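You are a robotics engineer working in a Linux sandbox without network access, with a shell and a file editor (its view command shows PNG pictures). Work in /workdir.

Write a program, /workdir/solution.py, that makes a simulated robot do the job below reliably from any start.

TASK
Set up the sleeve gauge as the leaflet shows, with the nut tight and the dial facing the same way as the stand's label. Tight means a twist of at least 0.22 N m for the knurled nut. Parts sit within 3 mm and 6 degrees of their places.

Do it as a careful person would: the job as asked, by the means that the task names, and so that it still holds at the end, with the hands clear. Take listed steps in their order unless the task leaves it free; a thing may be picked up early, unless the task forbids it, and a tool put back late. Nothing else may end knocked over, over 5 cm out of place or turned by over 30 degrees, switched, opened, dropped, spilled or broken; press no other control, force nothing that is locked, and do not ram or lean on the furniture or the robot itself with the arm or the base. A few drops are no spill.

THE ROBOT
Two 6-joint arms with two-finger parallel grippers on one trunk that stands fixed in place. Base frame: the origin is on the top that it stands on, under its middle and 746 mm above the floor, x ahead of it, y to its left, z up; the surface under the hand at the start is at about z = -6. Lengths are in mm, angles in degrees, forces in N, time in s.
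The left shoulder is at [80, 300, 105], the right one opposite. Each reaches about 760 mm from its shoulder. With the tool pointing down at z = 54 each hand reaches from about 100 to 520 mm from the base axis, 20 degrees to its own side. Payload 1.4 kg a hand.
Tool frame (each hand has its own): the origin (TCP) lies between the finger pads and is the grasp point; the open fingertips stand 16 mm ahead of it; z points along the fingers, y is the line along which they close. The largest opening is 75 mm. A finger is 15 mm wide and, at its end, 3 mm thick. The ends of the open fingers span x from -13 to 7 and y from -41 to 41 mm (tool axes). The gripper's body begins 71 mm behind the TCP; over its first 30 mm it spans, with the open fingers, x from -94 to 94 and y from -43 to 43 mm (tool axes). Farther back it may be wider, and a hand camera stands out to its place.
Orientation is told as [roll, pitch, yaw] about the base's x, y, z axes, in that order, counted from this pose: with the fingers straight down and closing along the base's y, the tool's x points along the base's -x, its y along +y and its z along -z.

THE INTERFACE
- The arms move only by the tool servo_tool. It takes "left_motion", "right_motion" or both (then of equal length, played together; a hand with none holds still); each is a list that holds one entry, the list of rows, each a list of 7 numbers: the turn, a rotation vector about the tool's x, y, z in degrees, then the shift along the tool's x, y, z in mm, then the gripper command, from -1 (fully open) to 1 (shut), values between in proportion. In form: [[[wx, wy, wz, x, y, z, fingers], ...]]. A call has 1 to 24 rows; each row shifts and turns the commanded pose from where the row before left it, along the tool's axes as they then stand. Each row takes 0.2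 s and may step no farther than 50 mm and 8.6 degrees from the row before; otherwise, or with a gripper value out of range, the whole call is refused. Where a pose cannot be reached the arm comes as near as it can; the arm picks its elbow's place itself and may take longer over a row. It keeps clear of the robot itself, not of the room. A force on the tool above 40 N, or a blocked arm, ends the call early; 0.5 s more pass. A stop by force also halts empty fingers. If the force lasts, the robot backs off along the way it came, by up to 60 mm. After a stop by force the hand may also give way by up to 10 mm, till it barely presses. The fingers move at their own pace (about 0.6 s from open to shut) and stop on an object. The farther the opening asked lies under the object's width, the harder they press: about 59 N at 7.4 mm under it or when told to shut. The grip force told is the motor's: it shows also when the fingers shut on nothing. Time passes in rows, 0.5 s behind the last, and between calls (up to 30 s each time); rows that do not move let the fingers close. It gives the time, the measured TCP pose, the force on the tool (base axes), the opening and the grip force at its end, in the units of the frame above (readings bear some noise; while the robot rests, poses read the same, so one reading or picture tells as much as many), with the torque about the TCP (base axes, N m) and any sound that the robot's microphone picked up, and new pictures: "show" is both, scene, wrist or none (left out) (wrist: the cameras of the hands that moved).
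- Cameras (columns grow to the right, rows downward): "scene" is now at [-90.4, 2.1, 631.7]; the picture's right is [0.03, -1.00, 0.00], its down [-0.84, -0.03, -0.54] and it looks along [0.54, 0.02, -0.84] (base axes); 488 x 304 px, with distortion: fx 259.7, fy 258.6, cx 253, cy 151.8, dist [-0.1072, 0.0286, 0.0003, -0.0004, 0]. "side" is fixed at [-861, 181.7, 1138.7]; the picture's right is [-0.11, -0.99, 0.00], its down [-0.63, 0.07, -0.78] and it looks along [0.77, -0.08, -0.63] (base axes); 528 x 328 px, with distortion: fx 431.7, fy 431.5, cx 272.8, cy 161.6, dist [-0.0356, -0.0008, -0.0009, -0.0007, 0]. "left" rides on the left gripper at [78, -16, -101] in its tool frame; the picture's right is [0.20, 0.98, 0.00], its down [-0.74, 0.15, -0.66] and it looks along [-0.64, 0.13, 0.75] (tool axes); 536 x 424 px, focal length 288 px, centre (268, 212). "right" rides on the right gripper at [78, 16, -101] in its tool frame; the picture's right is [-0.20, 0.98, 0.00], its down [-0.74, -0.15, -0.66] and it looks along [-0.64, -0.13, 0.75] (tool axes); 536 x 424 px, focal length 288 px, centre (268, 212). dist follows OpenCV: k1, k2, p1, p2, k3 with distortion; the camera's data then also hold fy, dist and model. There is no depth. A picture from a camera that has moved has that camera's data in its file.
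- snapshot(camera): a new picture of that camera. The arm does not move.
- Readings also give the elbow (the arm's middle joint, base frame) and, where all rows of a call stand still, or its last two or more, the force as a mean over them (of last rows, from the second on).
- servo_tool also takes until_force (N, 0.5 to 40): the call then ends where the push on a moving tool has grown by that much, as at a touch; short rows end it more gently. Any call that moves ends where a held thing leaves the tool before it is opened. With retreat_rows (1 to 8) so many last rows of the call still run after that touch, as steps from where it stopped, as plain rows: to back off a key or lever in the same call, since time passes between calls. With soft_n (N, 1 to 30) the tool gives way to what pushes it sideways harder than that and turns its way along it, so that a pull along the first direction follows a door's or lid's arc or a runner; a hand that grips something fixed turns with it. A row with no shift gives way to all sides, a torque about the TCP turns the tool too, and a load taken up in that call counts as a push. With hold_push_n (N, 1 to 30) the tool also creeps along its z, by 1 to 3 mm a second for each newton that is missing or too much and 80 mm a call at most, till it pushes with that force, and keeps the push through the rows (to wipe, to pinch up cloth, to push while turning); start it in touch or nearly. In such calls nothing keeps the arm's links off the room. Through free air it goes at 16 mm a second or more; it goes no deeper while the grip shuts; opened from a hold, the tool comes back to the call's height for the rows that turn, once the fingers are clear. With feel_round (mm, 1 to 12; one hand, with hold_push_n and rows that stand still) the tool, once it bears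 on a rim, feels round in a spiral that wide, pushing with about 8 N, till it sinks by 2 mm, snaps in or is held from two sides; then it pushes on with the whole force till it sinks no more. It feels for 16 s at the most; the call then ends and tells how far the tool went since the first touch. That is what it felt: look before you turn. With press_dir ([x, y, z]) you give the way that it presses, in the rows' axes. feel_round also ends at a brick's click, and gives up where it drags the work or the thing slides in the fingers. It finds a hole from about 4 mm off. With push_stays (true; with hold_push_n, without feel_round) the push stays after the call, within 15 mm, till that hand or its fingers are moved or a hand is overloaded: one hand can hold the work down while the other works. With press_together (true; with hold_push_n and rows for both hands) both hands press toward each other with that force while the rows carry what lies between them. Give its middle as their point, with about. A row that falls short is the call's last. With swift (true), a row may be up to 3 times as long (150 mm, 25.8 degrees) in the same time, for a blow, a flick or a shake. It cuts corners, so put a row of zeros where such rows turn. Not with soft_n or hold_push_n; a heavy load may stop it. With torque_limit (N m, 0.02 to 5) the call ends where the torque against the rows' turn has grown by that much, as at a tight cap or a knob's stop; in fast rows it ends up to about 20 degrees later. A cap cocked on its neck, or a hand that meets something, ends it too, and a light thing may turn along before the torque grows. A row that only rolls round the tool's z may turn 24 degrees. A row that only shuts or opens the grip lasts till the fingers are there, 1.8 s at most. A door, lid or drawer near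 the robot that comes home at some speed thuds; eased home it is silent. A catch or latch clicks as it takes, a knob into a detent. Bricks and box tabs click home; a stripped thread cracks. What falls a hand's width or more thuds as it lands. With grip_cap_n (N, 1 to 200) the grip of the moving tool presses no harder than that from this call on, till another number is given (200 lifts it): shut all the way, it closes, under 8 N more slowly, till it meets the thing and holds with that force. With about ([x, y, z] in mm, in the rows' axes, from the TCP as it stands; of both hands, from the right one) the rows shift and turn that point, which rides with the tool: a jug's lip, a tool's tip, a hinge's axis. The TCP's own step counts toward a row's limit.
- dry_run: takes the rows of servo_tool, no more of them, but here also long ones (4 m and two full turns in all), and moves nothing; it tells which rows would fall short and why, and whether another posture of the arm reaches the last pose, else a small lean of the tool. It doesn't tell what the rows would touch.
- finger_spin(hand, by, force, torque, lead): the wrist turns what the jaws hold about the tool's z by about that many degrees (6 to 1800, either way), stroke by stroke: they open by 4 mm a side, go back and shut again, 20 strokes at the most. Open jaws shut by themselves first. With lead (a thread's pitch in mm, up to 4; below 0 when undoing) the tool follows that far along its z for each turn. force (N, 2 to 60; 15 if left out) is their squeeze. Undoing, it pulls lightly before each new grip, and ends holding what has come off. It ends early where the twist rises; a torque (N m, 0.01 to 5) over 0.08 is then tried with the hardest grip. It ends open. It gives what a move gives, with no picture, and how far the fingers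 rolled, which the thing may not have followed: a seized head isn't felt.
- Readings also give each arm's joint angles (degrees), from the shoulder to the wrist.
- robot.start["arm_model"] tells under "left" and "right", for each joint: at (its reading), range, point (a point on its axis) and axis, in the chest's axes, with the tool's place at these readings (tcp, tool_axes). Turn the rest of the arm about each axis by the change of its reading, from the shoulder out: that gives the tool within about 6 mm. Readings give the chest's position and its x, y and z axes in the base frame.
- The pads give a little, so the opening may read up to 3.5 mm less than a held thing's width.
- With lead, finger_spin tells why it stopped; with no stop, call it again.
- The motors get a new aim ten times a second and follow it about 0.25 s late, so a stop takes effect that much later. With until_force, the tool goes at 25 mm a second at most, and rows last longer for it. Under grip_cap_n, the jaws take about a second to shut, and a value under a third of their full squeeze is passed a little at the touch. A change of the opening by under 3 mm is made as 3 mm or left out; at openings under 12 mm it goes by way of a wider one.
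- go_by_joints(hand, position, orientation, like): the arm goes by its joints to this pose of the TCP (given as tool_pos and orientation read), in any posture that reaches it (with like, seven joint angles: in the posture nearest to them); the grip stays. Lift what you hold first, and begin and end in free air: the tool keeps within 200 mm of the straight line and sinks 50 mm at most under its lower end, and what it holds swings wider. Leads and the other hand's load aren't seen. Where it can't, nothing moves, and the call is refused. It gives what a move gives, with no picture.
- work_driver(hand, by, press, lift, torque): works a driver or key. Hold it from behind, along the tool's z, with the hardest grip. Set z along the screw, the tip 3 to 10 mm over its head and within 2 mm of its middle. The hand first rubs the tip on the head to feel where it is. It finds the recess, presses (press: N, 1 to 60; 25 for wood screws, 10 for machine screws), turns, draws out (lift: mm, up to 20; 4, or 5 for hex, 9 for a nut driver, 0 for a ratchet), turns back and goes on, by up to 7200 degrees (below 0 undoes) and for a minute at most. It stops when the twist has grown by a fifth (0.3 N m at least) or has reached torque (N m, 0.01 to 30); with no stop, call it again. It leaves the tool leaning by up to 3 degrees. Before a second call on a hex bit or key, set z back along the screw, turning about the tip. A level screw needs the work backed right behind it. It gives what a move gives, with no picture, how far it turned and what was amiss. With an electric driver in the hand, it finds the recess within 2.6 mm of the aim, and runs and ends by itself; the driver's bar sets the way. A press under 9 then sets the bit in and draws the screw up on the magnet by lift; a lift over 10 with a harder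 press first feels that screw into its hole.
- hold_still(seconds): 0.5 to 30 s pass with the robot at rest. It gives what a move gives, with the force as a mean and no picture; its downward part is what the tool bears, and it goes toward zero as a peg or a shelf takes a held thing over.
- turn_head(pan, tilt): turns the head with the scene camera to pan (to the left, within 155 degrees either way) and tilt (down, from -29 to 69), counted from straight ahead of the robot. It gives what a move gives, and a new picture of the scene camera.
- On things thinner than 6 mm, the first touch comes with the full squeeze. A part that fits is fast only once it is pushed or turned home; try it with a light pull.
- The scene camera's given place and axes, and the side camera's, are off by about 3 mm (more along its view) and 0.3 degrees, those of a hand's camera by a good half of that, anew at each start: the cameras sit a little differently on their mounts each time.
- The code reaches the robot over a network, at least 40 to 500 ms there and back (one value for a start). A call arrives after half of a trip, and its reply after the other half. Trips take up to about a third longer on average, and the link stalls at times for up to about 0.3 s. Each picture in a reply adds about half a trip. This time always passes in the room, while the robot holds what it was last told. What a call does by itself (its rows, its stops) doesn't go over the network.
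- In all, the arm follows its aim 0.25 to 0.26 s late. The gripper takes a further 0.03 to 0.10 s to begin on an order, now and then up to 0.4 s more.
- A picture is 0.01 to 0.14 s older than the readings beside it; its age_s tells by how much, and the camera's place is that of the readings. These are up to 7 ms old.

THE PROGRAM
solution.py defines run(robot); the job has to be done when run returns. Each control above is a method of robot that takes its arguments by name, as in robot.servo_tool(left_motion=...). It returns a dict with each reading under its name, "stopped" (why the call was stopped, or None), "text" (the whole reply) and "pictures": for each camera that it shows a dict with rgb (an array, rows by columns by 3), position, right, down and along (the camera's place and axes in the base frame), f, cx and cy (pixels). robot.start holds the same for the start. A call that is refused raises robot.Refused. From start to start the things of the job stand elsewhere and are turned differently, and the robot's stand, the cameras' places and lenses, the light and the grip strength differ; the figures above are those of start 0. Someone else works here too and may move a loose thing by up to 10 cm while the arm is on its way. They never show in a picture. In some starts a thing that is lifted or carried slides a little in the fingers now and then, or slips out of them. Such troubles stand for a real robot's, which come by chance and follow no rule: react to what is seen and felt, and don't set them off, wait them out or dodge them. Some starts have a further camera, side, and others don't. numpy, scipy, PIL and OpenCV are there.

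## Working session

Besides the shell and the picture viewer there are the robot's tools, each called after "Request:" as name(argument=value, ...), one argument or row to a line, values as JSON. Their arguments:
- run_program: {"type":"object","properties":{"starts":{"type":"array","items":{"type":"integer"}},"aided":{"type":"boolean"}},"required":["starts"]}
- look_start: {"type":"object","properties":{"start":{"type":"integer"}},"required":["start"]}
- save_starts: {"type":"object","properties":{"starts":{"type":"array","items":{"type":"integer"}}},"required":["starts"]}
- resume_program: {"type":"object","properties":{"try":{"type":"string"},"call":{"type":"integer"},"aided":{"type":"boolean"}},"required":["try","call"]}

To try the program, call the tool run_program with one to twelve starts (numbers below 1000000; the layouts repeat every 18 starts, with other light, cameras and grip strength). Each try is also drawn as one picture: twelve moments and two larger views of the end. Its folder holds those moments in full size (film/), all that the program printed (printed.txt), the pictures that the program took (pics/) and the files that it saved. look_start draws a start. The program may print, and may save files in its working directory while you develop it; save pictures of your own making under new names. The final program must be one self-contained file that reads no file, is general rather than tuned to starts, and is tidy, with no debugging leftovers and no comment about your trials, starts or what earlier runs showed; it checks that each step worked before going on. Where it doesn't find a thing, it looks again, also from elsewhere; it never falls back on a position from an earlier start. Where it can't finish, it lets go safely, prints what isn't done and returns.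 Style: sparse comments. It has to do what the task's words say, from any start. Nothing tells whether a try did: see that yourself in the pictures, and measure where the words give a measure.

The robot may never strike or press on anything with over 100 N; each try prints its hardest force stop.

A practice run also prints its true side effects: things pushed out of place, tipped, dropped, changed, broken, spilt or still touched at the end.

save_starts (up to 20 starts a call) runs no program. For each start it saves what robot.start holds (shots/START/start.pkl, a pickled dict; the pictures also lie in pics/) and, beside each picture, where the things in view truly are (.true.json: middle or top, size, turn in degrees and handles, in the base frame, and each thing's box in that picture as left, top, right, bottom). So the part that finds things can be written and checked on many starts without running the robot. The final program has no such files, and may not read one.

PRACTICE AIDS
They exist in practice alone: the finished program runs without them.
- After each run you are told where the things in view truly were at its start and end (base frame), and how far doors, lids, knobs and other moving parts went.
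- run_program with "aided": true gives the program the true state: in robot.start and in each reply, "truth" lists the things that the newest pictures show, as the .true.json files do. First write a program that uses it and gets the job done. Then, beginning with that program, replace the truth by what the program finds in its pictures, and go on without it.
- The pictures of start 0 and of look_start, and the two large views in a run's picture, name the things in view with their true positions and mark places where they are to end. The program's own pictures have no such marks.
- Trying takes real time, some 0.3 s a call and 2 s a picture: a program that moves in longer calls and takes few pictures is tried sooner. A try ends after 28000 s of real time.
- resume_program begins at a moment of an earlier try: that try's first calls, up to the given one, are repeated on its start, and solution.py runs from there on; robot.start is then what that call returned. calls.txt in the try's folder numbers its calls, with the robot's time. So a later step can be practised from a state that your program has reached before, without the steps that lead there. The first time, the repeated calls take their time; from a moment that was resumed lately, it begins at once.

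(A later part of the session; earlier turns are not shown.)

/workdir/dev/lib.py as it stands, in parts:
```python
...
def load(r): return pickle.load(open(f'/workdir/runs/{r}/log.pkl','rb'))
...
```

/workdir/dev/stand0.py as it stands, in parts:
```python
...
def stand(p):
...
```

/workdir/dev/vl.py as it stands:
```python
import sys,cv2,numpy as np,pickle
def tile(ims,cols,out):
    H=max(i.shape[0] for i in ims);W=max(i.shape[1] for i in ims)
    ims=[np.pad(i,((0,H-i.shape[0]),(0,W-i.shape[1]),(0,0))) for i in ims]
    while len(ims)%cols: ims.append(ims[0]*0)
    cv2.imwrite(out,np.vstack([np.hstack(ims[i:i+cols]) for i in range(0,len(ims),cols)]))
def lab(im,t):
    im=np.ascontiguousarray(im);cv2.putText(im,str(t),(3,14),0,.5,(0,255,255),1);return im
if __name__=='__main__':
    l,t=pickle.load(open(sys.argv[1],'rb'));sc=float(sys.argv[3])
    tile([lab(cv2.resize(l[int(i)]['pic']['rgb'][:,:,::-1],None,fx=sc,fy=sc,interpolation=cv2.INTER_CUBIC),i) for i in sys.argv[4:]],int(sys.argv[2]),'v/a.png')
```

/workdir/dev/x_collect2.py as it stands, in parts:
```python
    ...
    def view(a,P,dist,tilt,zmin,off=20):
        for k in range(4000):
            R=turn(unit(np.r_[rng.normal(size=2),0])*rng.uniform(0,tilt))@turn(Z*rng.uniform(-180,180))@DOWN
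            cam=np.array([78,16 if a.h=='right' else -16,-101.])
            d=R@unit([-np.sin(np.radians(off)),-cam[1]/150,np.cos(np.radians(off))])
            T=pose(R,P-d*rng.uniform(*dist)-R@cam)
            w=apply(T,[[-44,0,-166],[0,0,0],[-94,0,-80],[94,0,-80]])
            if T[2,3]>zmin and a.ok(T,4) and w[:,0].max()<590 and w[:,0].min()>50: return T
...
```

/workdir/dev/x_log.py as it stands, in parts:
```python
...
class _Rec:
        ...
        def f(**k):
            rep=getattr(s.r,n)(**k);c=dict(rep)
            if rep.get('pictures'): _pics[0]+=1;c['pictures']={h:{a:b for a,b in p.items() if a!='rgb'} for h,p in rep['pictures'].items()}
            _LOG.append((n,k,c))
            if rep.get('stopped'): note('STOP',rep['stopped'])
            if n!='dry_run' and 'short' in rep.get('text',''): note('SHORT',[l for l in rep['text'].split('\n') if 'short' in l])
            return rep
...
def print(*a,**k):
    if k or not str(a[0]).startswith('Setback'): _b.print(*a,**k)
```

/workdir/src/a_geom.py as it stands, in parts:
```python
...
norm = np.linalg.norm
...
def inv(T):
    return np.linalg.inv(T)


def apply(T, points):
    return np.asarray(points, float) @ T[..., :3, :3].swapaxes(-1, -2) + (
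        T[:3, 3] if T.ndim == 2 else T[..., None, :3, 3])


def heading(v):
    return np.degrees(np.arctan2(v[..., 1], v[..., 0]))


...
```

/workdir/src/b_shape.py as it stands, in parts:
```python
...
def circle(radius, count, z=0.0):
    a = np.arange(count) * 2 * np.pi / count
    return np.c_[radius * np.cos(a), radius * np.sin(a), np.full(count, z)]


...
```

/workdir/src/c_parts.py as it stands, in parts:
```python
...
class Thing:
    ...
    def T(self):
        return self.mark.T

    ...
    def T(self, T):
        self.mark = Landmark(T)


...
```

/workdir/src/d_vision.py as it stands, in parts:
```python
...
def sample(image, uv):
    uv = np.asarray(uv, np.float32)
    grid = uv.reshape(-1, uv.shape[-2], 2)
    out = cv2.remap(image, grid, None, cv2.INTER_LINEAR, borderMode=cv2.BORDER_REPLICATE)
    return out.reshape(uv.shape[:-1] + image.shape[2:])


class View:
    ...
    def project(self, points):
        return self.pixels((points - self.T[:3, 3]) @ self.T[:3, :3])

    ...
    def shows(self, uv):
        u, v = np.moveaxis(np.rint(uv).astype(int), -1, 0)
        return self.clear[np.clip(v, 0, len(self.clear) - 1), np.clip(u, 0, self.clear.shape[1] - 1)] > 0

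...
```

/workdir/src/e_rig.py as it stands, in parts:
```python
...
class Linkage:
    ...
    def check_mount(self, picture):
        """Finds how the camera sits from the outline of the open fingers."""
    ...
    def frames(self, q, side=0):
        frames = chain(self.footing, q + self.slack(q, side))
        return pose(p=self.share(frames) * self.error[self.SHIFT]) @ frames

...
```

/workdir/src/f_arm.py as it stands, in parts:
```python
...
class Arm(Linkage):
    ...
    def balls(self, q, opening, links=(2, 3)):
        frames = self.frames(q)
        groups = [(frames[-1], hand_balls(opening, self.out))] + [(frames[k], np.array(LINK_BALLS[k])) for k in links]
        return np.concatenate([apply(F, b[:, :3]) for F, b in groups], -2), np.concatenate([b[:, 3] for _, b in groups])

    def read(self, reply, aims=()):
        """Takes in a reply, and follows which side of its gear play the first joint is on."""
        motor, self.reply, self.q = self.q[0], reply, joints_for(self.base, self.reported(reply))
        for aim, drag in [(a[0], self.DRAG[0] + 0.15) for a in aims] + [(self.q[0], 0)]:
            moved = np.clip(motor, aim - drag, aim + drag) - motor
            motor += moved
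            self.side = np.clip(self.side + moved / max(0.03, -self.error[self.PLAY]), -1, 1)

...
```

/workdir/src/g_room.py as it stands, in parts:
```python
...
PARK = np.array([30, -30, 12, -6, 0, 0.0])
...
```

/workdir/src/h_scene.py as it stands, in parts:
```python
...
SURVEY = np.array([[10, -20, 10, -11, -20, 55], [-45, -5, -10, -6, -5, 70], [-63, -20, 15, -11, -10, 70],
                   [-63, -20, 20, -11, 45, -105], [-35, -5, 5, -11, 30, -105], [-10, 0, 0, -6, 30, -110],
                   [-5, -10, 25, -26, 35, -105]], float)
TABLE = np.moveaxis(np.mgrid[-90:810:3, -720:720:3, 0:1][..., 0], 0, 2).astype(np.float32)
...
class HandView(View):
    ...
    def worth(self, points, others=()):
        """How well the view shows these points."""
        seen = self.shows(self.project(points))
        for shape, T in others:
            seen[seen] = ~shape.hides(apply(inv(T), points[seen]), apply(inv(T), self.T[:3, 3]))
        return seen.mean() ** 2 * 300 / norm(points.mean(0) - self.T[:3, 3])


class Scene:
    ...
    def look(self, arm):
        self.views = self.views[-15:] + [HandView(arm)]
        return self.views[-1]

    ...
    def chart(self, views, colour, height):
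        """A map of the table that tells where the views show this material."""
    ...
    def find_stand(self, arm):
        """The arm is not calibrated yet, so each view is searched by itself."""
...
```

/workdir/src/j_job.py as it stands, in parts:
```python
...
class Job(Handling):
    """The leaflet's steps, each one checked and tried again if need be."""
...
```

View /workdir/v/a.png

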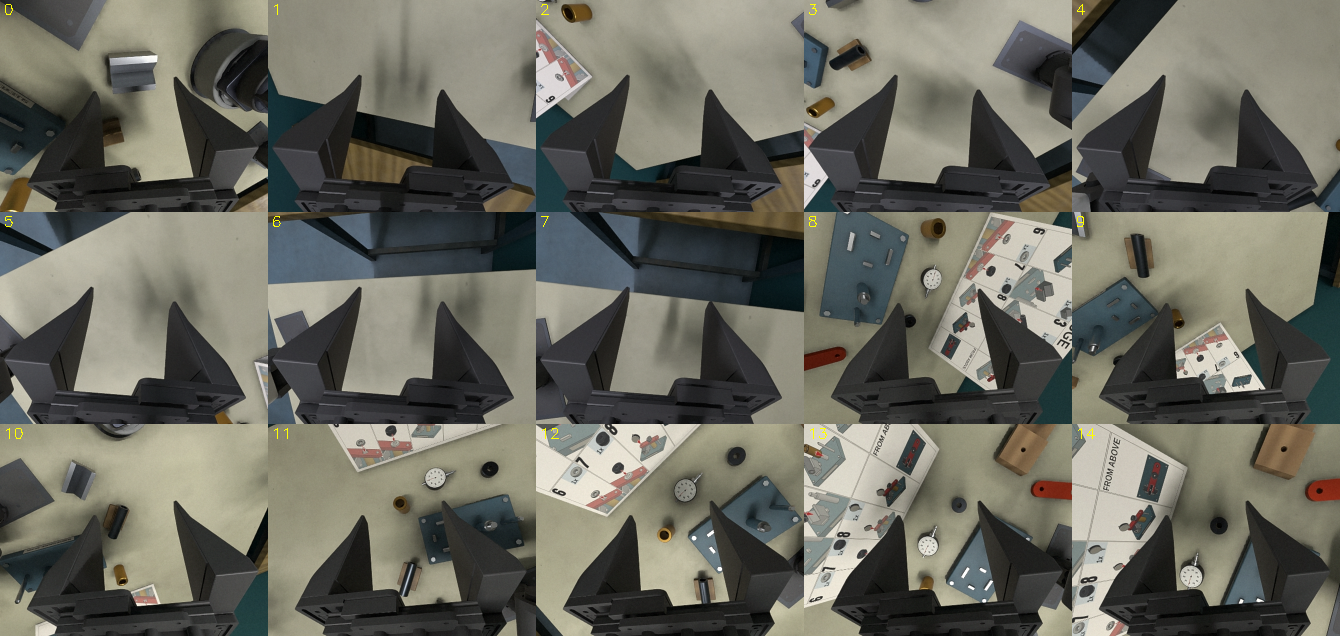

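```bash
cd /workdir && cat src/d_vision.py src/e_rig.py
```

```text
# ------------------------------------------------------------------ vision

def camera_pose(picture):
    axes = np.array([picture['right'], picture['down'], picture['along']], float).T
    u, _, vt = np.linalg.svd(axes)
    return pose(u @ vt, picture['position'])


def sample(image, uv):
    uv = np.asarray(uv, np.float32)
    grid = uv.reshape(-1, uv.shape[-2], 2)
    out = cv2.remap(image, grid, None, cv2.INTER_LINEAR, borderMode=cv2.BORDER_REPLICATE)
    return out.reshape(uv.shape[:-1] + image.shape[2:])


class View:
    """One picture, with its camera's pose and the pixels that the robot does not hide."""

    def __init__(self, picture):
        self.rgb = np.asarray(picture['rgb'], np.float32)
        self.T = camera_pose(picture)
        self.f = np.array([picture['f'], picture.get('fy', picture['f'])], float)
        self.centre = np.array([picture['cx'], picture['cy']], float) - 0.5
        self.dist = np.array(picture.get('dist', np.zeros(5)), float)
        r, g, b = np.moveaxis(16 * np.sqrt(self.rgb + 8), 2, 0)
        channels = [((r + 2 * g + b) / 4, 0.6), (1.3 * (r - g), 0.9), (1.3 * ((r + g) / 2 - b), 0.9)]
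        tone = np.dstack([cv2.GaussianBlur(c, (0, 0), blur) for c, blur in channels])
        self.du = cv2.Scharr(tone, -1, 1, 0, scale=1 / 32)
        self.dv = cv2.Scharr(tone, -1, 0, 1, scale=1 / 32)
        self.grain = float(np.median(np.sqrt((self.du ** 2 + self.dv ** 2).sum(2))))
        self.clear = np.zeros(self.rgb.shape[:2], np.uint8)
        self.clear[3:-3, 3:-3] = 1

    def response(self):
        """For eight directions, how strong an edge runs near each pixel, less the clutter round it."""
        uu, vv, uv = (cv2.GaussianBlur((a * b).sum(2), (0, 0), 0.7) for a, b in
                      ((self.du, self.du), (self.dv, self.dv), (self.du, self.dv)))
        maps = []
        for a in np.radians(every(45)):
            bias = (uu - vv) * float(np.cos(a)) + 2 * uv * float(np.sin(a))
            power = (np.sqrt(abs(uu + vv + bias) / 2) - 1.5 * np.sqrt(abs(uu + vv - bias) / 2) - 0.5).clip(0)
            maps.append(cv2.blur(cv2.dilate(power / (power + 2.5) * self.clear, np.ones((3, 3))), (3, 3)))
        clutter = cv2.blur(np.mean(maps, 0), (21, 21))
        return (100 * (maps - clutter) * self.clear).astype(np.int8).reshape(8, -1)

    def pixels(self, local):
        xy = local[..., :2] / np.maximum(local[..., 2:], 5)
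        r2 = np.minimum((xy * xy).sum(-1, keepdims=True), 3)
        return xy * (1 + self.dist[0] * r2 + self.dist[1] * r2 * r2) * self.f + self.centre

    def project(self, points):
        return self.pixels((points - self.T[:3, 3]) @ self.T[:3, :3])

    def ground(self, uv, z):
        """Where the rays through these pixels meet the level z."""
        xy = seen = (np.asarray(uv, float) - self.centre) / self.f
        for _ in range(6 * bool(self.dist.any())):
            r2 = (xy * xy).sum(-1, keepdims=True)
            xy = seen / (1 + self.dist[0] * r2 + self.dist[1] * r2 * r2)
        ray = xy @ self.T[:3, :2].T + self.T[:3, 2]
        return self.T[:3, 3] + ray * (z - self.T[2, 3]) / np.minimum(ray[..., 2:], -0.02)

    def shows(self, uv):
        u, v = np.moveaxis(np.rint(uv).astype(int), -1, 0)
        return self.clear[np.clip(v, 0, len(self.clear) - 1), np.clip(u, 0, self.clear.shape[1] - 1)] > 0

    def cover(self, solids, margin=4):
        """Marks convex solids, given in camera axes, as hiding what is behind them."""
        for solid in solids:
            if (solid[:, 2] > 10).sum() > 2:
                uv = np.clip(self.pixels(solid[solid[:, 2] > 10]), -3000, 3000)
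                hull = cv2.convexHull(np.rint(uv).astype(np.int32))
                cv2.fillConvexPoly(self.clear, hull, 0)
                cv2.polylines(self.clear, [hull], True, 0, 2 * margin)

    def trace(self, shape, T, others=(), spacing=2.5, masked=True):
        """The model's visible edges: points, pixels, normals in the picture, weights, contrasts."""
        eye = self.T[:3, 3]
        points, tangents, weight, contrast = shape.visible(apply(inv(T), eye))
        world = apply(T, points)
        uv = self.project(world)
        along = self.project(apply(T, points + 0.5 * tangents)) - uv
        normals = unit(np.c_[-along[:, 1], along[:, 0]])
        keep = self.shows(uv) if masked else np.ones(len(uv), bool)
        for other, at in others:
            keep[keep] = ~other.hides(apply(inv(at), world[keep]), apply(inv(at), eye), 0.7)
        keep = np.flatnonzero(keep)
        keep = keep[np.argsort(-weight[keep], kind='stable')]
        keep = keep[np.unique(np.floor(uv[keep] / spacing) @ [1, 4096], return_index=True)[1]]
        return points[keep], uv[keep], normals[keep], weight[keep], contrast[keep]

    def edges_near(self, uv, normals, contrast, reach):
        """Offsets and strengths (0 to 1) of the picture's edges along each normal."""
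        s = np.arange(-reach - 0.7, reach + 1, 0.7)
        line = uv[:, None] + normals[:, None] * s[:, None]
        side = np.c_[-normals[:, 1], normals[:, 0]][:, None]
        du, dv = (sum(sample(d, line + k * side) for k in (-1.2, 0, 1.2)) / 3 for d in (self.du, self.dv))
        nu, nv = normals.T[:, :, None, None]
        rise = du * nu + dv * nv
        across = norm(rise, axis=2) * (rise[..., 0] * contrast[:, None] >= 0)
        askew = norm(dv * nu - du * nv, axis=2)
        a, b, c = across[:, :-2], across[:, 1:-1], across[:, 2:]
        offset = s[1:-1] + 0.35 * (a - c) / np.minimum(a - 2 * b + c, -1e-6)
        power = np.maximum(b - 1.2 * askew[:, 1:-1] - 0.5 * self.grain, 0)
        strength = power / (power + 2.5 + self.grain) * ((b >= a) & (b > c) & self.shows(line[:, 1:-1]))
        strength *= (b / (ndimage.maximum_filter1d(b, 9, axis=1) + 1e-6)) ** 2
        best = np.argsort(-strength, 1)[:, :4]
        return np.take_along_axis(offset, best, 1).clip(-99, 99), np.take_along_axis(strength, best, 1)


def outline_match(views, shape, T, offsets):
    """How well the model's edges lie on the pictures' edges, for each shift of the pose T."""
    found, shown, whole = 0, 0, 1
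    for view in views:
        _, uv, normals, weight, _ = view.trace(shape, T, spacing=5, masked=False)
        moves = view.project(T[:3, 3] + offsets) - view.project(T[:3, 3])
        u, v = np.moveaxis(np.rint(uv + moves[:, None]).astype(int), 2, 0)
        pixel = np.ravel_multi_index((v, u), view.clear.shape, 'clip')
        found = found + view.response[np.rint(heading(normals) / 22.5).astype(int) % 8, pixel] @ weight / 100
        shown, whole = shown + view.clear.ravel()[pixel] @ weight, max(whole, weight.sum())
    return found / np.maximum(shown, 0.6 * whole)


def search(views, shape, poses, radius, step=3.0, count=3, level=True):
    """The best few of these poses, each shifted by up to radius."""
    line = np.arange(-(radius // step), radius // step + 1) * step
    offsets = np.array(list(itertools.product(line, line, [0] if level else line)))
    scores = np.array([outline_match(views, shape, T, offsets) for T in poses])
    found = []
    for i in np.argsort(-scores.max(1)):
        T = pose(p=offsets[scores[i].argmax()]) @ poses[i]
        if len(found) < count and all(norm(gap(T, other)) > 16 for _, other in found):
            found.append((scores[i].max(), T))
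    return found


class Fit:
    """A model pulled onto the edges in some views, from a first guess with the given spread."""

    def __init__(self, views, shape, guess, spread, others=(), reach=8):
        spread = np.asarray(spread, float)
        prior = np.diag(spread ** -2.0) if spread.ndim == 1 else np.linalg.inv(spread)
        self.T, self.size = guess, norm(shape.edges[:, :3], axis=1).max()
        self.score, self.count, self.information = 0.0, 0, np.zeros((6, 6))
        width = reach / 2
        while True:
            traces = [(view, *view.trace(shape, self.T, others)) for view in views]
            traces = [(*t, *t[0].edges_near(t[2], t[3], t[5], 2 * width + 1.5)) for t in traces if len(t[1]) > 3]
            if not traces:
                return
            for _ in range(4):
                pull = self.weigh(traces, width)
                step = np.linalg.solve(self.information + prior, pull - prior @ gap(guess, self.T))
                self.T = nudge(self.T, step)
            if width <= 0.8:
                break
            width = max(0.8, width * 0.55)
        self.weigh(traces, 1.0)
        self.score /= shape.par

    def doubt(self, view):
        """Covariance of the pose; a model that is a hair off in size is far off in range."""
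        ray = np.r_[0, 0, 0, (self.T - view.T)[:3, 3] * 0.4 / self.size]
        return 2 * inv(self.information + np.eye(6) * 1e-4) + np.outer(ray, ray)

    def blend(self, view, expected, covariance):
        """The likeliest pose, given an expected one."""
        return nudge(expected, covariance @ np.linalg.solve(covariance + self.doubt(view), gap(expected, self.T)))

    def weigh(self, traces, width):
        self.information, pull, found, total, self.count = np.zeros((6, 6)), np.zeros(6), 0.0, 0.0, 0
        for view, points, uv, normals, weight, _, offsets, strengths in traces:
            world = apply(self.T, points)
            now = view.project(world)
            slope = np.stack([((view.project(world + 0.1 * a) - now) * normals).sum(1) * 10 for a in (X, Y, Z)], 1)
            jacobian = np.c_[np.radians(np.cross(world - self.T[:3, 3], slope)), slope]
            miss = offsets - ((now - uv) * normals).sum(1, keepdims=True)
            match = strengths * np.exp(-0.5 * (miss / width) ** 2)
            share = weight[:, None] * match / (match.sum(1, keepdims=True) + 0.25)
            self.information += jacobian.T @ (jacobian * share.sum(1, keepdims=True))
            pull += jacobian.T @ (share * miss).sum(1)
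            found, total = found + weight @ match.max(1), total + weight.sum()
            self.count += len(points)
        self.score = found / total
        return pull


# ------------------------------------------------------------- calibration

class Linkage:
    """One arm's kinematics with the errors that its readings do not show."""

    OFFSET, SHIFT, SAG, PLAY = slice(0, 6), slice(6, 9), slice(9, 15), 15
    LEAN, HEIGHT, MOUNT = slice(16, 18), 18, slice(19, 25)
    SPREAD = np.r_[1, 1, 1, 3, 2, 3, [30] * 3, 0.01, 0.1, 0.15, 0.3, 0.3, 0.1, 0.1, 0.3, 0.5, 7, [0.25] * 3, [2] * 3]
    WORKING = np.array([0, 25, -10, -15, 0, 0.0])

    def __init__(self, hand, start):
        model = start['arm_model'][hand]
        self.hand, self.out = hand, 1 if hand == 'left' else -1
        self.base = pose(p=np.r_[model['point'][0][:2], 0] + start['chest position'])
        self.sign = np.array([-self.out, 1, 1, 1, self.out, self.out])
        self.limits = np.sort((np.array(model['range'])[REAL_JOINTS].T - ZERO) * self.sign, 0)
        self.mount = inv(self.reported(start)) @ camera_pose(start['pictures'][hand])
        self.expected, self.spread = np.zeros(len(self.SPREAD)), self.SPREAD.copy()
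        self.expected[[self.SAG.start + 4, self.PLAY, self.HEIGHT]] = 0.5, -0.1, 4
        self.error = self.expected.copy()

    def reported(self, reply):
        roll, pitch, yaw = reply[f'{self.hand}_orientation']
        return pose(turn(Z * yaw) @ turn(Y * pitch) @ turn(X * roll) @ DOWN, reply[f'{self.hand}_tool_pos'])

    @property
    def footing(self):
        return nudge(self.base, np.r_[self.error[self.LEAN], 0, 0, 0, self.error[self.HEIGHT]])

    @property
    def camera(self):
        return nudge(self.mount, self.error[self.MOUNT])

    @property
    def prior(self):
        """Precision of the expected errors; offsets and shift nearly cancel at the fingertips."""
        frames = chain(self.base, self.WORKING)
        tip = self.influence(frames, 0, 0, frames[-1][:3, 3])[3:]
        tip[:, self.SHIFT.stop:] = 0
        return np.diag(self.spread ** -2.0) + tip.T @ tip / 16

    def check_mount(self, picture):
        """Finds how the camera sits from the outline of the open fingers."""
        view = View(picture)
        view.T = self.mount
        fit = Fit([view], FINGERS, np.eye(4), [0.1, 0.1, 0.1, 2, 2, 2], reach=14)
        if fit.score > 0.5:
            self.error[self.MOUNT] = self.expected[self.MOUNT] = gap(self.mount, inv(fit.T) @ self.mount)
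            self.spread[self.MOUNT] = 0.15, 0.15, 0.15, 0.4, 0.3, 0.5

    def levers(self, q, point=(-44, 0, -90)):
        """The lever of a weight on the hand about each joint, in decimetres."""
        *joints, tool = chain(self.base, q)
        hand = (tool @ [*point, 1])[..., :3]
        return np.stack([np.cross(hand - F[..., :3, 3], F[..., :3, :3] @ axis)[..., 2]
                         for F, axis in zip(joints, AXES)], -1) / 100

    def slack(self, q, side):
        return self.error[self.OFFSET] + self.error[self.SAG] * self.levers(q) + np.eye(6)[0] * side * self.error[self.PLAY]

    def share(self, frames):
        """How much of the shift holds: it fades where it would bend the elbow by over ten degrees."""
        upper, fore = ((frames[k + 1] - frames[k])[..., :3, 3] for k in (1, 2))
        bend = np.degrees(abs((upper + fore) @ self.error[self.SHIFT]) / norm(np.cross(upper, fore), axis=-1))
        return 10 / np.fmax(bend, 10)[..., None]

    def frames(self, q, side=0):
        frames = chain(self.footing, q + self.slack(q, side))
        return pose(p=self.share(frames) * self.error[self.SHIFT]) @ frames

    def joints(self, tool, side=0):
        share = 0
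        for _ in range(7):
            q = joints_for(self.footing, pose(p=-share * self.error[self.SHIFT]) @ tool)
            share, before = np.where(np.isnan(q[..., :1]), share / 2, self.share(chain(self.base, q))), share
            if np.allclose(share, before, atol=0.003):
                break
        return q - self.slack(q - self.error[self.OFFSET], side)

    def reach(self, tool):
        """The posture for a pose, and the room that the joints have there, as read and truly."""
        q = self.joints(tool)
        return q, np.minimum(self.room(q), self.room(joints_for(self.footing, tool)) + 2)

    def room(self, q):
        """Degrees left to the nearest joint limit."""
        return np.nan_to_num(np.minimum(q - self.limits[0], self.limits[1] - q).min(-1), nan=-99)

    def influence(self, frames, levers, side, point):
        """How each error nudges a pose at this point that rides with the camera."""
        def about(axes, origins):
            return np.c_[axes, np.radians(np.cross(axes, point - origins))].T
        tool = frames[-1]
        joints = about([F[:3, :3] @ axis for F, axis in zip(frames, AXES)], np.array(frames)[:6, :3, 3])
        slide, share = np.eye(6)[:, 3:], self.share(frames)
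        lost = np.outer(self.error[self.SHIFT], (frames[3] - frames[1])[:3, 3])
        kept = np.eye(3) if share == 1 else share * (np.eye(3) - lost / lost.trace())
        return np.c_[joints, slide @ kept, joints * levers, joints[:, 0] * side,
                     about([X, Y], self.base[:3, 3]), slide[:, 2],
                     about(tool[:3, :3].T, (tool @ self.mount)[:3, 3]), slide @ tool[:3, :3]]


class Landmark:
    """Something that rests at a known height and tilt; its place and heading are estimated."""

    def __init__(self, T):
        self.T = T


class Calibration:
    """Estimates the arms' errors and the landmarks' places from all sightings so far."""

    FREE = np.eye(6)[:, 2:5]
    NOISE = np.diag([0.2, 0.2, 0.12, 0.35, 0.35, 0.35]) ** 2

    def __init__(self, arms):
        self.arms, self.sightings = arms, []

    def add(self, view, landmark, fit):
        self.sightings.append((view.arm, view.q, view.side, view.arm.levers(view.q), landmark,
                               inv(view.T) @ fit.T, inv(fit.doubt(view) + self.NOISE)))

    def solve(self, rounds=2):
        marks = list(dict.fromkeys(s[4] for s in self.sightings))
        n = len(Linkage.SPREAD)
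        slots = {arm: n * i + np.arange(n) for i, arm in enumerate(self.arms)}
        slots.update({mark: 2 * n + 3 * i + np.arange(3) for i, mark in enumerate(marks)})
        for _ in range(rounds):
            H = block_diag(*[arm.prior for arm in self.arms], *[np.diag([0.01, 1e-4, 1e-4])] * len(marks))
            pull = np.zeros(len(H))
            pull[:2 * n] = np.concatenate([arm.prior @ (arm.expected - arm.error) for arm in self.arms])
            heights = [Linkage.HEIGHT, n + Linkage.HEIGHT]
            H[np.ix_(heights, heights)] += [[1e4, -1e4], [-1e4, 1e4]]
            for arm, q, side, levers, mark, local, weight in self.sightings:
                frames = arm.frames(q, side)
                seen = frames[-1] @ arm.camera @ local
                miss = gap(seen, mark.T)
                J = np.c_[arm.influence(frames, levers, side, seen[:3, 3]), -self.FREE]
                JW = J.T @ weight / (1 + miss @ weight @ miss / 12) ** 0.7
                slot = np.r_[slots[arm], slots[mark]]
                H[np.ix_(slot, slot)] += JW @ J
                pull[slot] += JW @ miss
            step = np.linalg.solve(H, pull)
            for arm in self.arms:
                arm.error += step[slots[arm]]
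            for mark in marks:
                mark.T = nudge(mark.T, self.FREE @ step[slots[mark]])
```

```bash
cd /workdir; cat dev/x_replay.py dev/lay.py dev/lib.py; cat dev/b; for r in runs/02[4-9]_* runs/03*; do echo -n "$(basename $r):$(head -1 $r/notes.txt | cut -d' ' -f1) "; done
```

```text
import glob as _g
class _Replay:
    def __init__(s,run,n,live=None):
        r=_g.glob('/workdir/runs/'+run)[0];s.log,s.start,_=pickle.load(open(r+'/log.pkl','rb'));s.n=n;s.i=0;s.live=live
        s.Refused=live.Refused if live else type('Refused',(Exception,),{})
        s.P=iter([f for f in sorted(_g.glob(r+'/pics/*.png'),key=lambda f:int(f.split('/')[-1].split('_')[0])) if '/000_' not in f])
    def __getattr__(s,name):
        def f(**k):
            if s.i>=s.n: return getattr(s.live,name)(**k)
            n,kk,rep=s.log[s.i];s.i+=1
            assert n==name and set(k)==set(kk),('replay differs',s.i)
            for p in (rep.get('pictures') or {}).values(): p['rgb']=cv2.imread(next(s.P))[:,:,::-1]
            return rep
        return f
"distinct layouts among shots and runs"
import json,glob,pickle,collections,os
A=collections.defaultdict(set)
def sig(T):
    d={t['name']:t['centre'] for t in T};v=d.get('vee block',[0,0]);return int(v[0]),int(v[1])
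for s in os.listdir('shots'):
    T=[]
    for f in glob.glob(f'shots/{s}/pics/*.true.json'):
        j=json.load(open(f));T+=j['things'] if isinstance(j,dict) else j
    A[int(s)%18,sig(T)].add(s)
for r in glob.glob('runs/0[2-9]*_start*/log.pkl'):
    if r[5:8]<'024': continue
    st=pickle.load(open(r,'rb'))[1];s=r.split('start')[1].split('/')[0]
    if 'truth' in st: A[int(s)%18,sig(st['truth'])].add('R'+s)
for k in sorted(A): print(k,*sorted(A[k]))
import sys,pickle,glob,time,os
sys.path[:0]=['/workdir/dev']
for _f in sorted(glob.glob('/workdir/src/*.py')): exec(compile(open(_f).read(),_f,'exec'))
from vl import tile,lab
np.set_printoptions(precision=2,suppress=True,linewidth=170)
def campose(p): return pose(np.array([p['right'],p['down'],p['along']]).T,p['position'])
def load(r): return pickle.load(open(f'/workdir/runs/{r}/log.pkl','rb'))
def gn(res,p,n=6,c=3):
    p=np.array(p,float)
    for it in range(n):
        r=res(p)
        if it<3: J=np.array([(res(p+1e-3*e)-r)*1e3 for e in np.eye(len(p))]).T
        w=1/np.sqrt(1+(r/c)**2) if it>1 else np.ones(len(r))
        p=p-np.linalg.solve(J.T@(J*w[:,None]),J.T@(w*r))
    r=res(p);return p,(c*c*(np.sqrt(1+(r/c)**2)-1)).sum()
cat /workdir/src/*.py /workdir/dev/x_log.py ${1:+/workdir/dev/$1.py} > /workdir/solution.py
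024_start12:[50/14] 024_start16:[50/14] 024_start17:[50/14] 024_start5:[50/14] 024_start8:[50/14] 024_start9:[50/14] 025_start18:[50/14] 025_start19:[50/14] 025_start20:[50/14] 025_start21:[50/14] 025_start22:[50/14] 025_start24:[50/14] 026_start25:[50/14] 026_start28:[50/14] 026_start29:[50/14] 026_start31:[50/14] 026_start32:[51/14] 026_start33:[50/14] 027_start25:[52/14] 027_start29:[52/14] 027_start47:[52/14] 027_start48:[52/14] 027_start49:[52/14] 027_start52:[52/14] 028_start36:[52/14] 028_start37:[52/14] 028_start38:[52/14] 028_start39:[52/14] 028_start40:[52/14] 028_start41:[52/14] 029_start42:[52/14] 029_start43:[52/14] 029_start44:[52/14] 029_start45:[52/14] 029_start46:[52/14] 029_start50:[52/14] 030_start43:[52/14] 030_start45:[52/14] 030_start46:[52/14] 030_start51:[52/14] 030_start53:[52/14] 030_start54:[52/14] 036_start101:[52/14] 036_start115:[52/14] 036_start119:[52/14] 036_start50013:[52/14] 
```

```bash
cd /workdir && cat > dev/sv.py <<'E'
"job,views,truth=surveyed(run): the current src with the sweep pictures of a run, nothing found yet"
exec(open('/workdir/dev/lib.py').read())
NOTES=[]
def note(*a): NOTES.append(' '.join(map(str,a)))
fine=note
def surveyed(run,n=14):
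    r='/workdir/runs/'+run;log,st,_=load(run)
    P=iter([f for f in sorted(glob.glob(r+'/pics/*.png'),key=lambda f:int(f.split('/')[-1].split('_')[0])) if '/000_' not in f])
    job=Job(type('R',(),dict(start=st)));views=[];truth={t['name']:t for t in st.get('truth',[])}
    for a in job.arms: a.check_mount(st['pictures'][a.hand])
    for name,k,rep in log:
        for h,p in (rep.get('pictures') or {}).items():
            p['rgb']=cv2.imread(next(P))[:,:,::-1];a=job.arms[h=='right'];q=a.q;a.read(rep);a.side=np.sign(a.q[0]-q[0]);a.picture=lambda:p
            views.append(job.look(a));truth={t['name']:t for t in rep.get('truth',[])}|truth
        if len(views)>=n: break
    for arm in job.arms:
        uvs=[(view, view.project(TABLE[70:200:3, 110:370:3])) for view in views[:14] if view.arm is arm]
        arm.table_hue=np.median(np.vstack([sample(v.hues, uv)[v.shows(uv)] for v, uv in uvs]), 0) * [0, 1, 1]
        arm.q=arm.aim=arm.berth
    return job,views,truth
RUNS='028_start36 028_start37 028_start38 028_start39 028_start40 028_start41 029_start42 027_start25 029_start44 029_start45 029_start46 027_start29 027_start48 027_start49 029_start50 030_start51 027_start52 030_start53 030_start43 036_start50013 036_start101 036_start119'.split()
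E
cat > /tmp/m.py <<'E'
exec(open('dev/sv.py').read())
ims=[]
for r in RUNS:
    job,V,tr=surveyed(r)
    c=job.chart(V,'table',0);b=job.chart(V,'blue',20)
    seen=sum(v.shows(v.project(TABLE))*(400/norm(TABLE-v.T[:3,3],axis=2))**2 for v in V)
    im=(np.dstack([b*255,c*255,(seen>0)*70+c*150])).astype(np.uint8)
    for n,t in tr.items():
        u=((np.array(t['centre'])-TABLE[0,0])/3).astype(int);cv2.circle(im,(int(u[1]),int(u[0])),4,(0,0,255),-1)
    ims.append(lab(cv2.resize(im[::-1,::-1],None,fx=.6,fy=.6,interpolation=cv2.INTER_AREA),r[9:]));print(r,[a.table_hue[1:] for a in job.arms],len(tr))
tile(ims,5,'v/a.png')
E
OMP_NUM_THREADS=1 timeout 540 python /tmp/m.py
```

```text
028_start36 [array([-0.  ,  0.09]), array([-0.01,  0.14])] 10
028_start37 [array([0.1 , 0.16]), array([0.03, 0.26])] 10
028_start38 [array([0.02, 0.07]), array([0.08, 0.07])] 10
028_start39 [array([0.06, 0.11]), array([0.04, 0.08])] 10
028_start40 [array([0.16, 0.22]), array([0.13, 0.19])] 10
028_start41 [array([0.12, 0.09]), array([0.06, 0.16])] 10
029_start42 [array([-0.1 ,  0.34]), array([0.  , 0.29])] 10
027_start25 [array([-0.  ,  0.19]), array([0.07, 0.16])] 10
029_start44 [array([0.04, 0.12]), array([0.09, 0.07])] 10
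029_start45 [array([0.14, 0.19]), array([0.17, 0.19])] 10
029_start46 [array([-0.11,  0.13]), array([0.04, 0.06])] 10
027_start29 [array([0.09, 0.08]), array([0.07, 0.1 ])] 10
027_start48 [array([0.08, 0.09]), array([0.03, 0.17])] 10
027_start49 [array([0.05, 0.16]), array([-0.02,  0.18])] 10
029_start50 [array([-0.02,  0.14]), array([-0.04,  0.1 ])] 10
030_start51 [array([-0.02,  0.18]), array([0.08, 0.17])] 10
027_start52 [array([0.07, 0.13]), array([0.06, 0.18])] 10
030_start53 [array([0.  , 0.26]), array([-0.03,  0.16])] 10
030_start43 [array([0.06, 0.16]), array([0.05, 0.25])] 10
036_start50013 [array([0.03, 0.26]), array([-0.01,  0.21])] 10
036_start101 [array([0.01, 0.1 ]), array([0.02, 0.16])] 10
036_start119 [array([-0.03,  0.19]), array([0.03, 0.07])] 10
```

View /workdir/v/a.png

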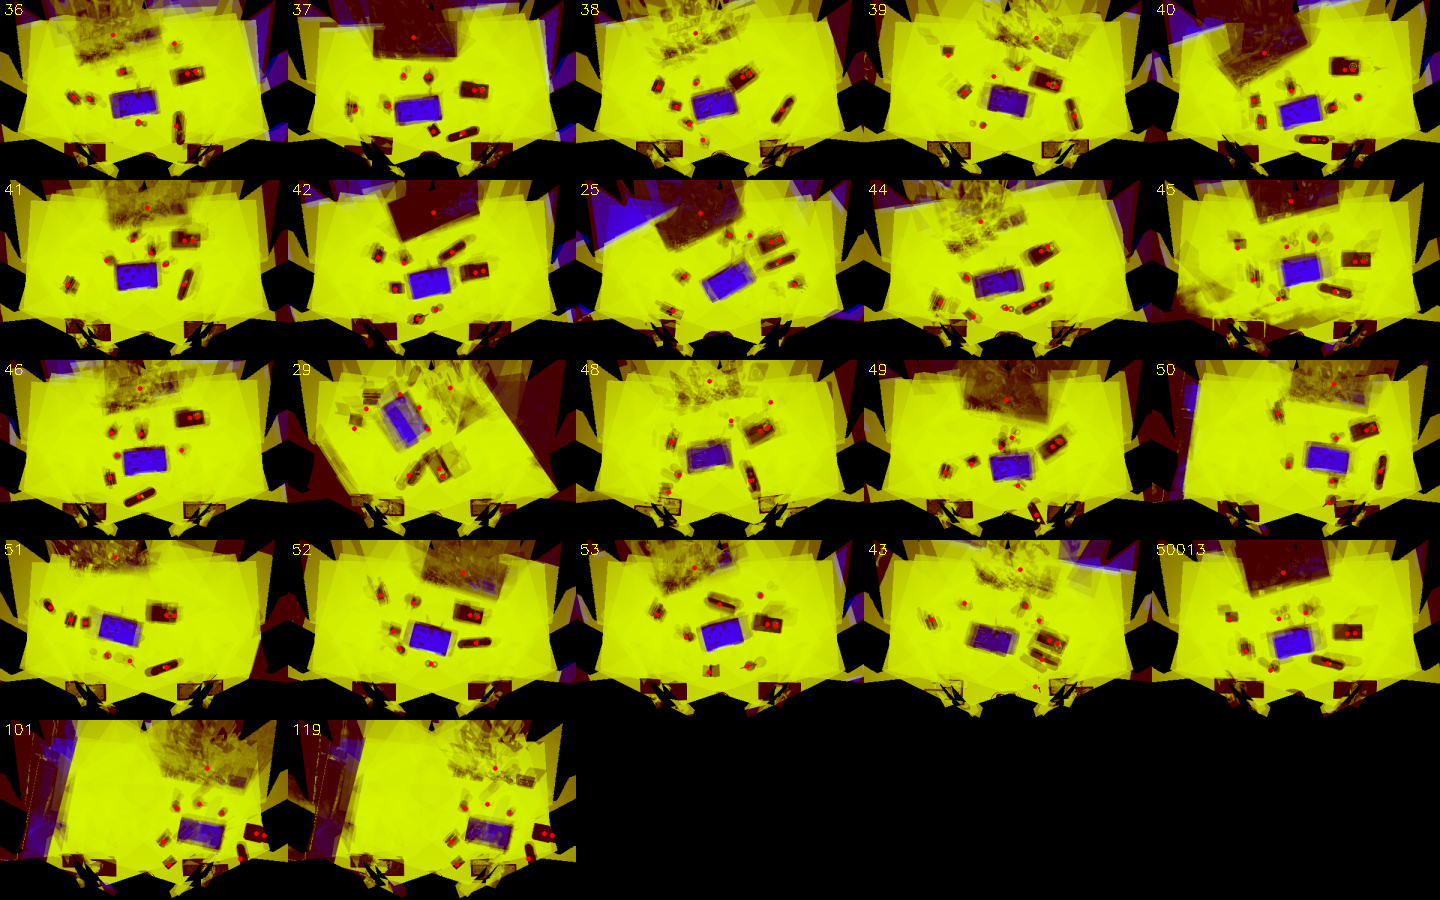

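```bash
cd /workdir && cat > /tmp/m.py <<'E'
exec(open('dev/sv.py').read())
for r in RUNS:
    job,V,tr=surveyed(r)
    if r==RUNS[0]:
        a=job.arms[0]
        for q in [PARK,*SURVEY]:
            c,rad=a.balls(q,75,(1,2,3));print(q,a.frames(q)[-1][:3,3].round(),'min',(c-rad[:,None]).min(0).round(),'max',(c+rad[:,None]).max(0).round())
    for a in job.arms[::-1]: job.find_stand(a)
    S=job.stand.T;out=[]
    for n,t in sorted(tr.items()):
        p=np.array(t['centre'],float);w=sorted([v.worth(np.vstack([circle(r, 8) for r in (12,27)])+p,[(job.feet,np.eye(4))]) for v in V])[::-1]
        l=apply(inv(S),p);out.append(f'{n.split()[-1][:3]}({l[0]:.0f},{l[1]:.0f})'+(f'!{w[0]:.2f}/{w[1]:.2f}' if w[1]<.45 and n!='leaflet' else ''))
    print(r[9:],S[:2,3].round(),round(heading(S[:3,0])),*out)
E
OMP_NUM_THREADS=1 timeout 540 python /tmp/m.py
```

```text
[ 30. -30.  12.  -6.   0.   0.] [199. 380. 233.] min [-85. 196.  99.] max [280. 463. 519.]
[ 10. -20.  10. -11. -20.  55.] [288. 248. 246.] min [-57. 174. 102.] max [357. 382. 507.]
[-45.  -5. -10.  -6.  -5.  70.] [225.  57. 268.] min [ 10.  15. 105.] max [320. 350. 541.]
[-63. -20.  15. -11. -10.  70.] [ 97.  75. 212.] min [-20.  29. 102.] max [204. 411. 486.]
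[ -63.  -20.   20.  -11.   45. -105.] [290. 174. 260.] min [-20.  79. 102.] max [316. 411. 465.]
[ -35.   -5.    5.  -11.   30. -105.] [367. 231. 241.] min [ 10. 103. 105.] max [404. 350. 480.]
[ -10.    0.    0.   -6.   30. -110.] [377. 365. 238.] min [ 32. 203. 105.] max [425. 409. 481.]
[  -5.  -10.   25.  -26.   35. -105.] [343. 405. 183.] min [-14. 229. 104.] max [394. 441. 463.]
36 [304.  61.] -80 spa(-206,48) gau(261,246) hol(300,88) arm(197,-163) nut(15,-107) lea(-33,340) res(-284,69) sle(-284,69) was(339,92) blo(-21,152)
37 [256.  65.] -81 spa(-143,46) gau(70,161) hol(288,58) arm(200,-145) nut(-49,185) lea(29,365) res(-314,52) sle(-314,52) was(327,49) blo(55,-115)
38 [284.  31.] -77 spa(-142,-65) gau(-92,-158) hol(173,102) arm(327,-103) nut(-61,126) lea(-4,369) res(-247,150) sle(-247,150) was(211,117) blo(-182,34)
39 [293.  -7.] -102 spa(4,179) gau(-103,115) hol(171,134) arm(331,7) nut(-107,-140) lea(62,347) res(-231,4) sle(-231,4) was(211,130) blo(-350,169)
40 [243. -26.] -77 spa(-22,119) gau(166,-8) hol(261,162) arm(32,-142) nut(296,6) lea(-111,334) res(-206,9) sle(-206,9) was(300,153) blo(-217,116)
41 [324.  46.] -87 spa(86,116) gau(-135,91) hol(260,169) arm(244,-51) nut(154,54) lea(83,343) res(-336,-20) sle(-336,-20) was(300,166) blo(1,186)
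42 [289.  12.] -79 spa(-103,129) gau(-91,-160) hol(236,11) arm(141,133) nut(6,-132) lea(92,346) res(-224,180) sle(-224,180) was(277,10) blo(-175,9)
25 [310. -52.] -60 spa(112,196) gau(262,-181) hol(274,58) arm(260,-41) nut(195,143) lea(39,364) res(-323,8) sle(-323,8) was(314,51) blo(-187,130)
44 [300.  54.] -77 spa(-142,55) gau(238,-67) hol(249,101) arm(149,-150) nut(16,-141) lea(-11,310) res(-299,-37) sle(-299,-37) was(287,112) blo(-155,-146)
45 [337. -15.] -78 spa(-125,-98) gau(107,148) hol(288,2) arm(157,-123) nut(-31,147) lea(37,367) res(-228,21) sle(-228,21) was(328,-4) blo(-274,192)
46 [308.  -2.] -85 spa(-5,132) gau(191,32) hol(247,189) arm(-43,-179) nut(-136,39) lea(15,360) res(-179,-73) sle(-179,-73) was(288,190) blo(-148,149)
29 [474. 173.] -149 spa(-133,94) gau(-26,145) hol(286,68) arm(236,-75) nut(90,126) lea(-30,327) res(-159,-85) sle(-159,-85) was(326,68) blo(-105,-189)
48 [329.  56.] -80 spa(-158,-68) gau(349,214) hol(277,80) arm(184,-156) nut(141,155) lea(65,367) res(-174,102) sle(-174,102) was(315,91) blo(-228,-146)!0.80/0.40
49 [271. -10.] -81 spa(-31,106) gau(26,-95) hol(228,73) arm(97,-254)!0.73/0.00 nut(31,147) lea(34,338) res(-322,23) sle(-322,23) was(264,93) blo(-186,47)
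50 [ 316. -160.] -101 spa(-190,-66) gau(44,-214)!0.93/0.11 hol(163,176) arm(269,-12) nut(24,109) lea(-39,371) res(-288,178) sle(-288,178) was(198,194) blo(41,-108)
51 [356. 116.] -105 spa(-367,23) gau(83,-135) hol(202,131) arm(269,-121) nut(-38,-135) lea(-121,350) res(-255,-10) sle(-255,-10) was(241,139) blo(-180,-8)
52 [316.   8.] -104 spa(-140,-87) gau(-129,150) hol(163,162) arm(227,37) nut(36,-122) lea(76,361) res(-294,147) sle(-294,147) was(203,163) blo(-188,-12)
53 [334.  -3.] -75 spa(-170,33) gau(91,-184) hol(243,-9) arm(34,149) nut(243,140) lea(-39,357) res(-283,182) sle(-283,182) was(280,-24) blo(-103,-165)
43 [321.  71.] -104 spa(116,193) gau(263,-184)!0.91/0.20 hol(276,55) arm(261,-45) nut(197,139) lea(43,362) res(-322,8) sle(-322,8) was(316,48) blo(-185,130)
50013 [277.  25.] -78 spa(-123,-98) gau(107,149) hol(289,5) arm(160,-122) nut(-30,148) lea(36,368) res(-226,20) sle(-226,20) was(329,-2) blo(-274,192)
101 [ 239. -274.] -103 spa(-136,98) gau(-30,147) hol(282,69) arm(231,-74)!0.26/0.13 nut(86,128) lea(-33,330) res(-163,-82) sle(-163,-82) was(322,68)!0.01/0.00 blo(-110,-186)!0.96/0.20
119 [ 239. -273.] -103 spa(-136,98) gau(-30,148) hol(282,70) arm(231,-73)!0.26/0.13 nut(86,129) lea(-33,331) res(-163,-81) sle(-163,-81) was(322,69)!0.01/0.00 blo(-109,-185)!0.96/0.20
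```

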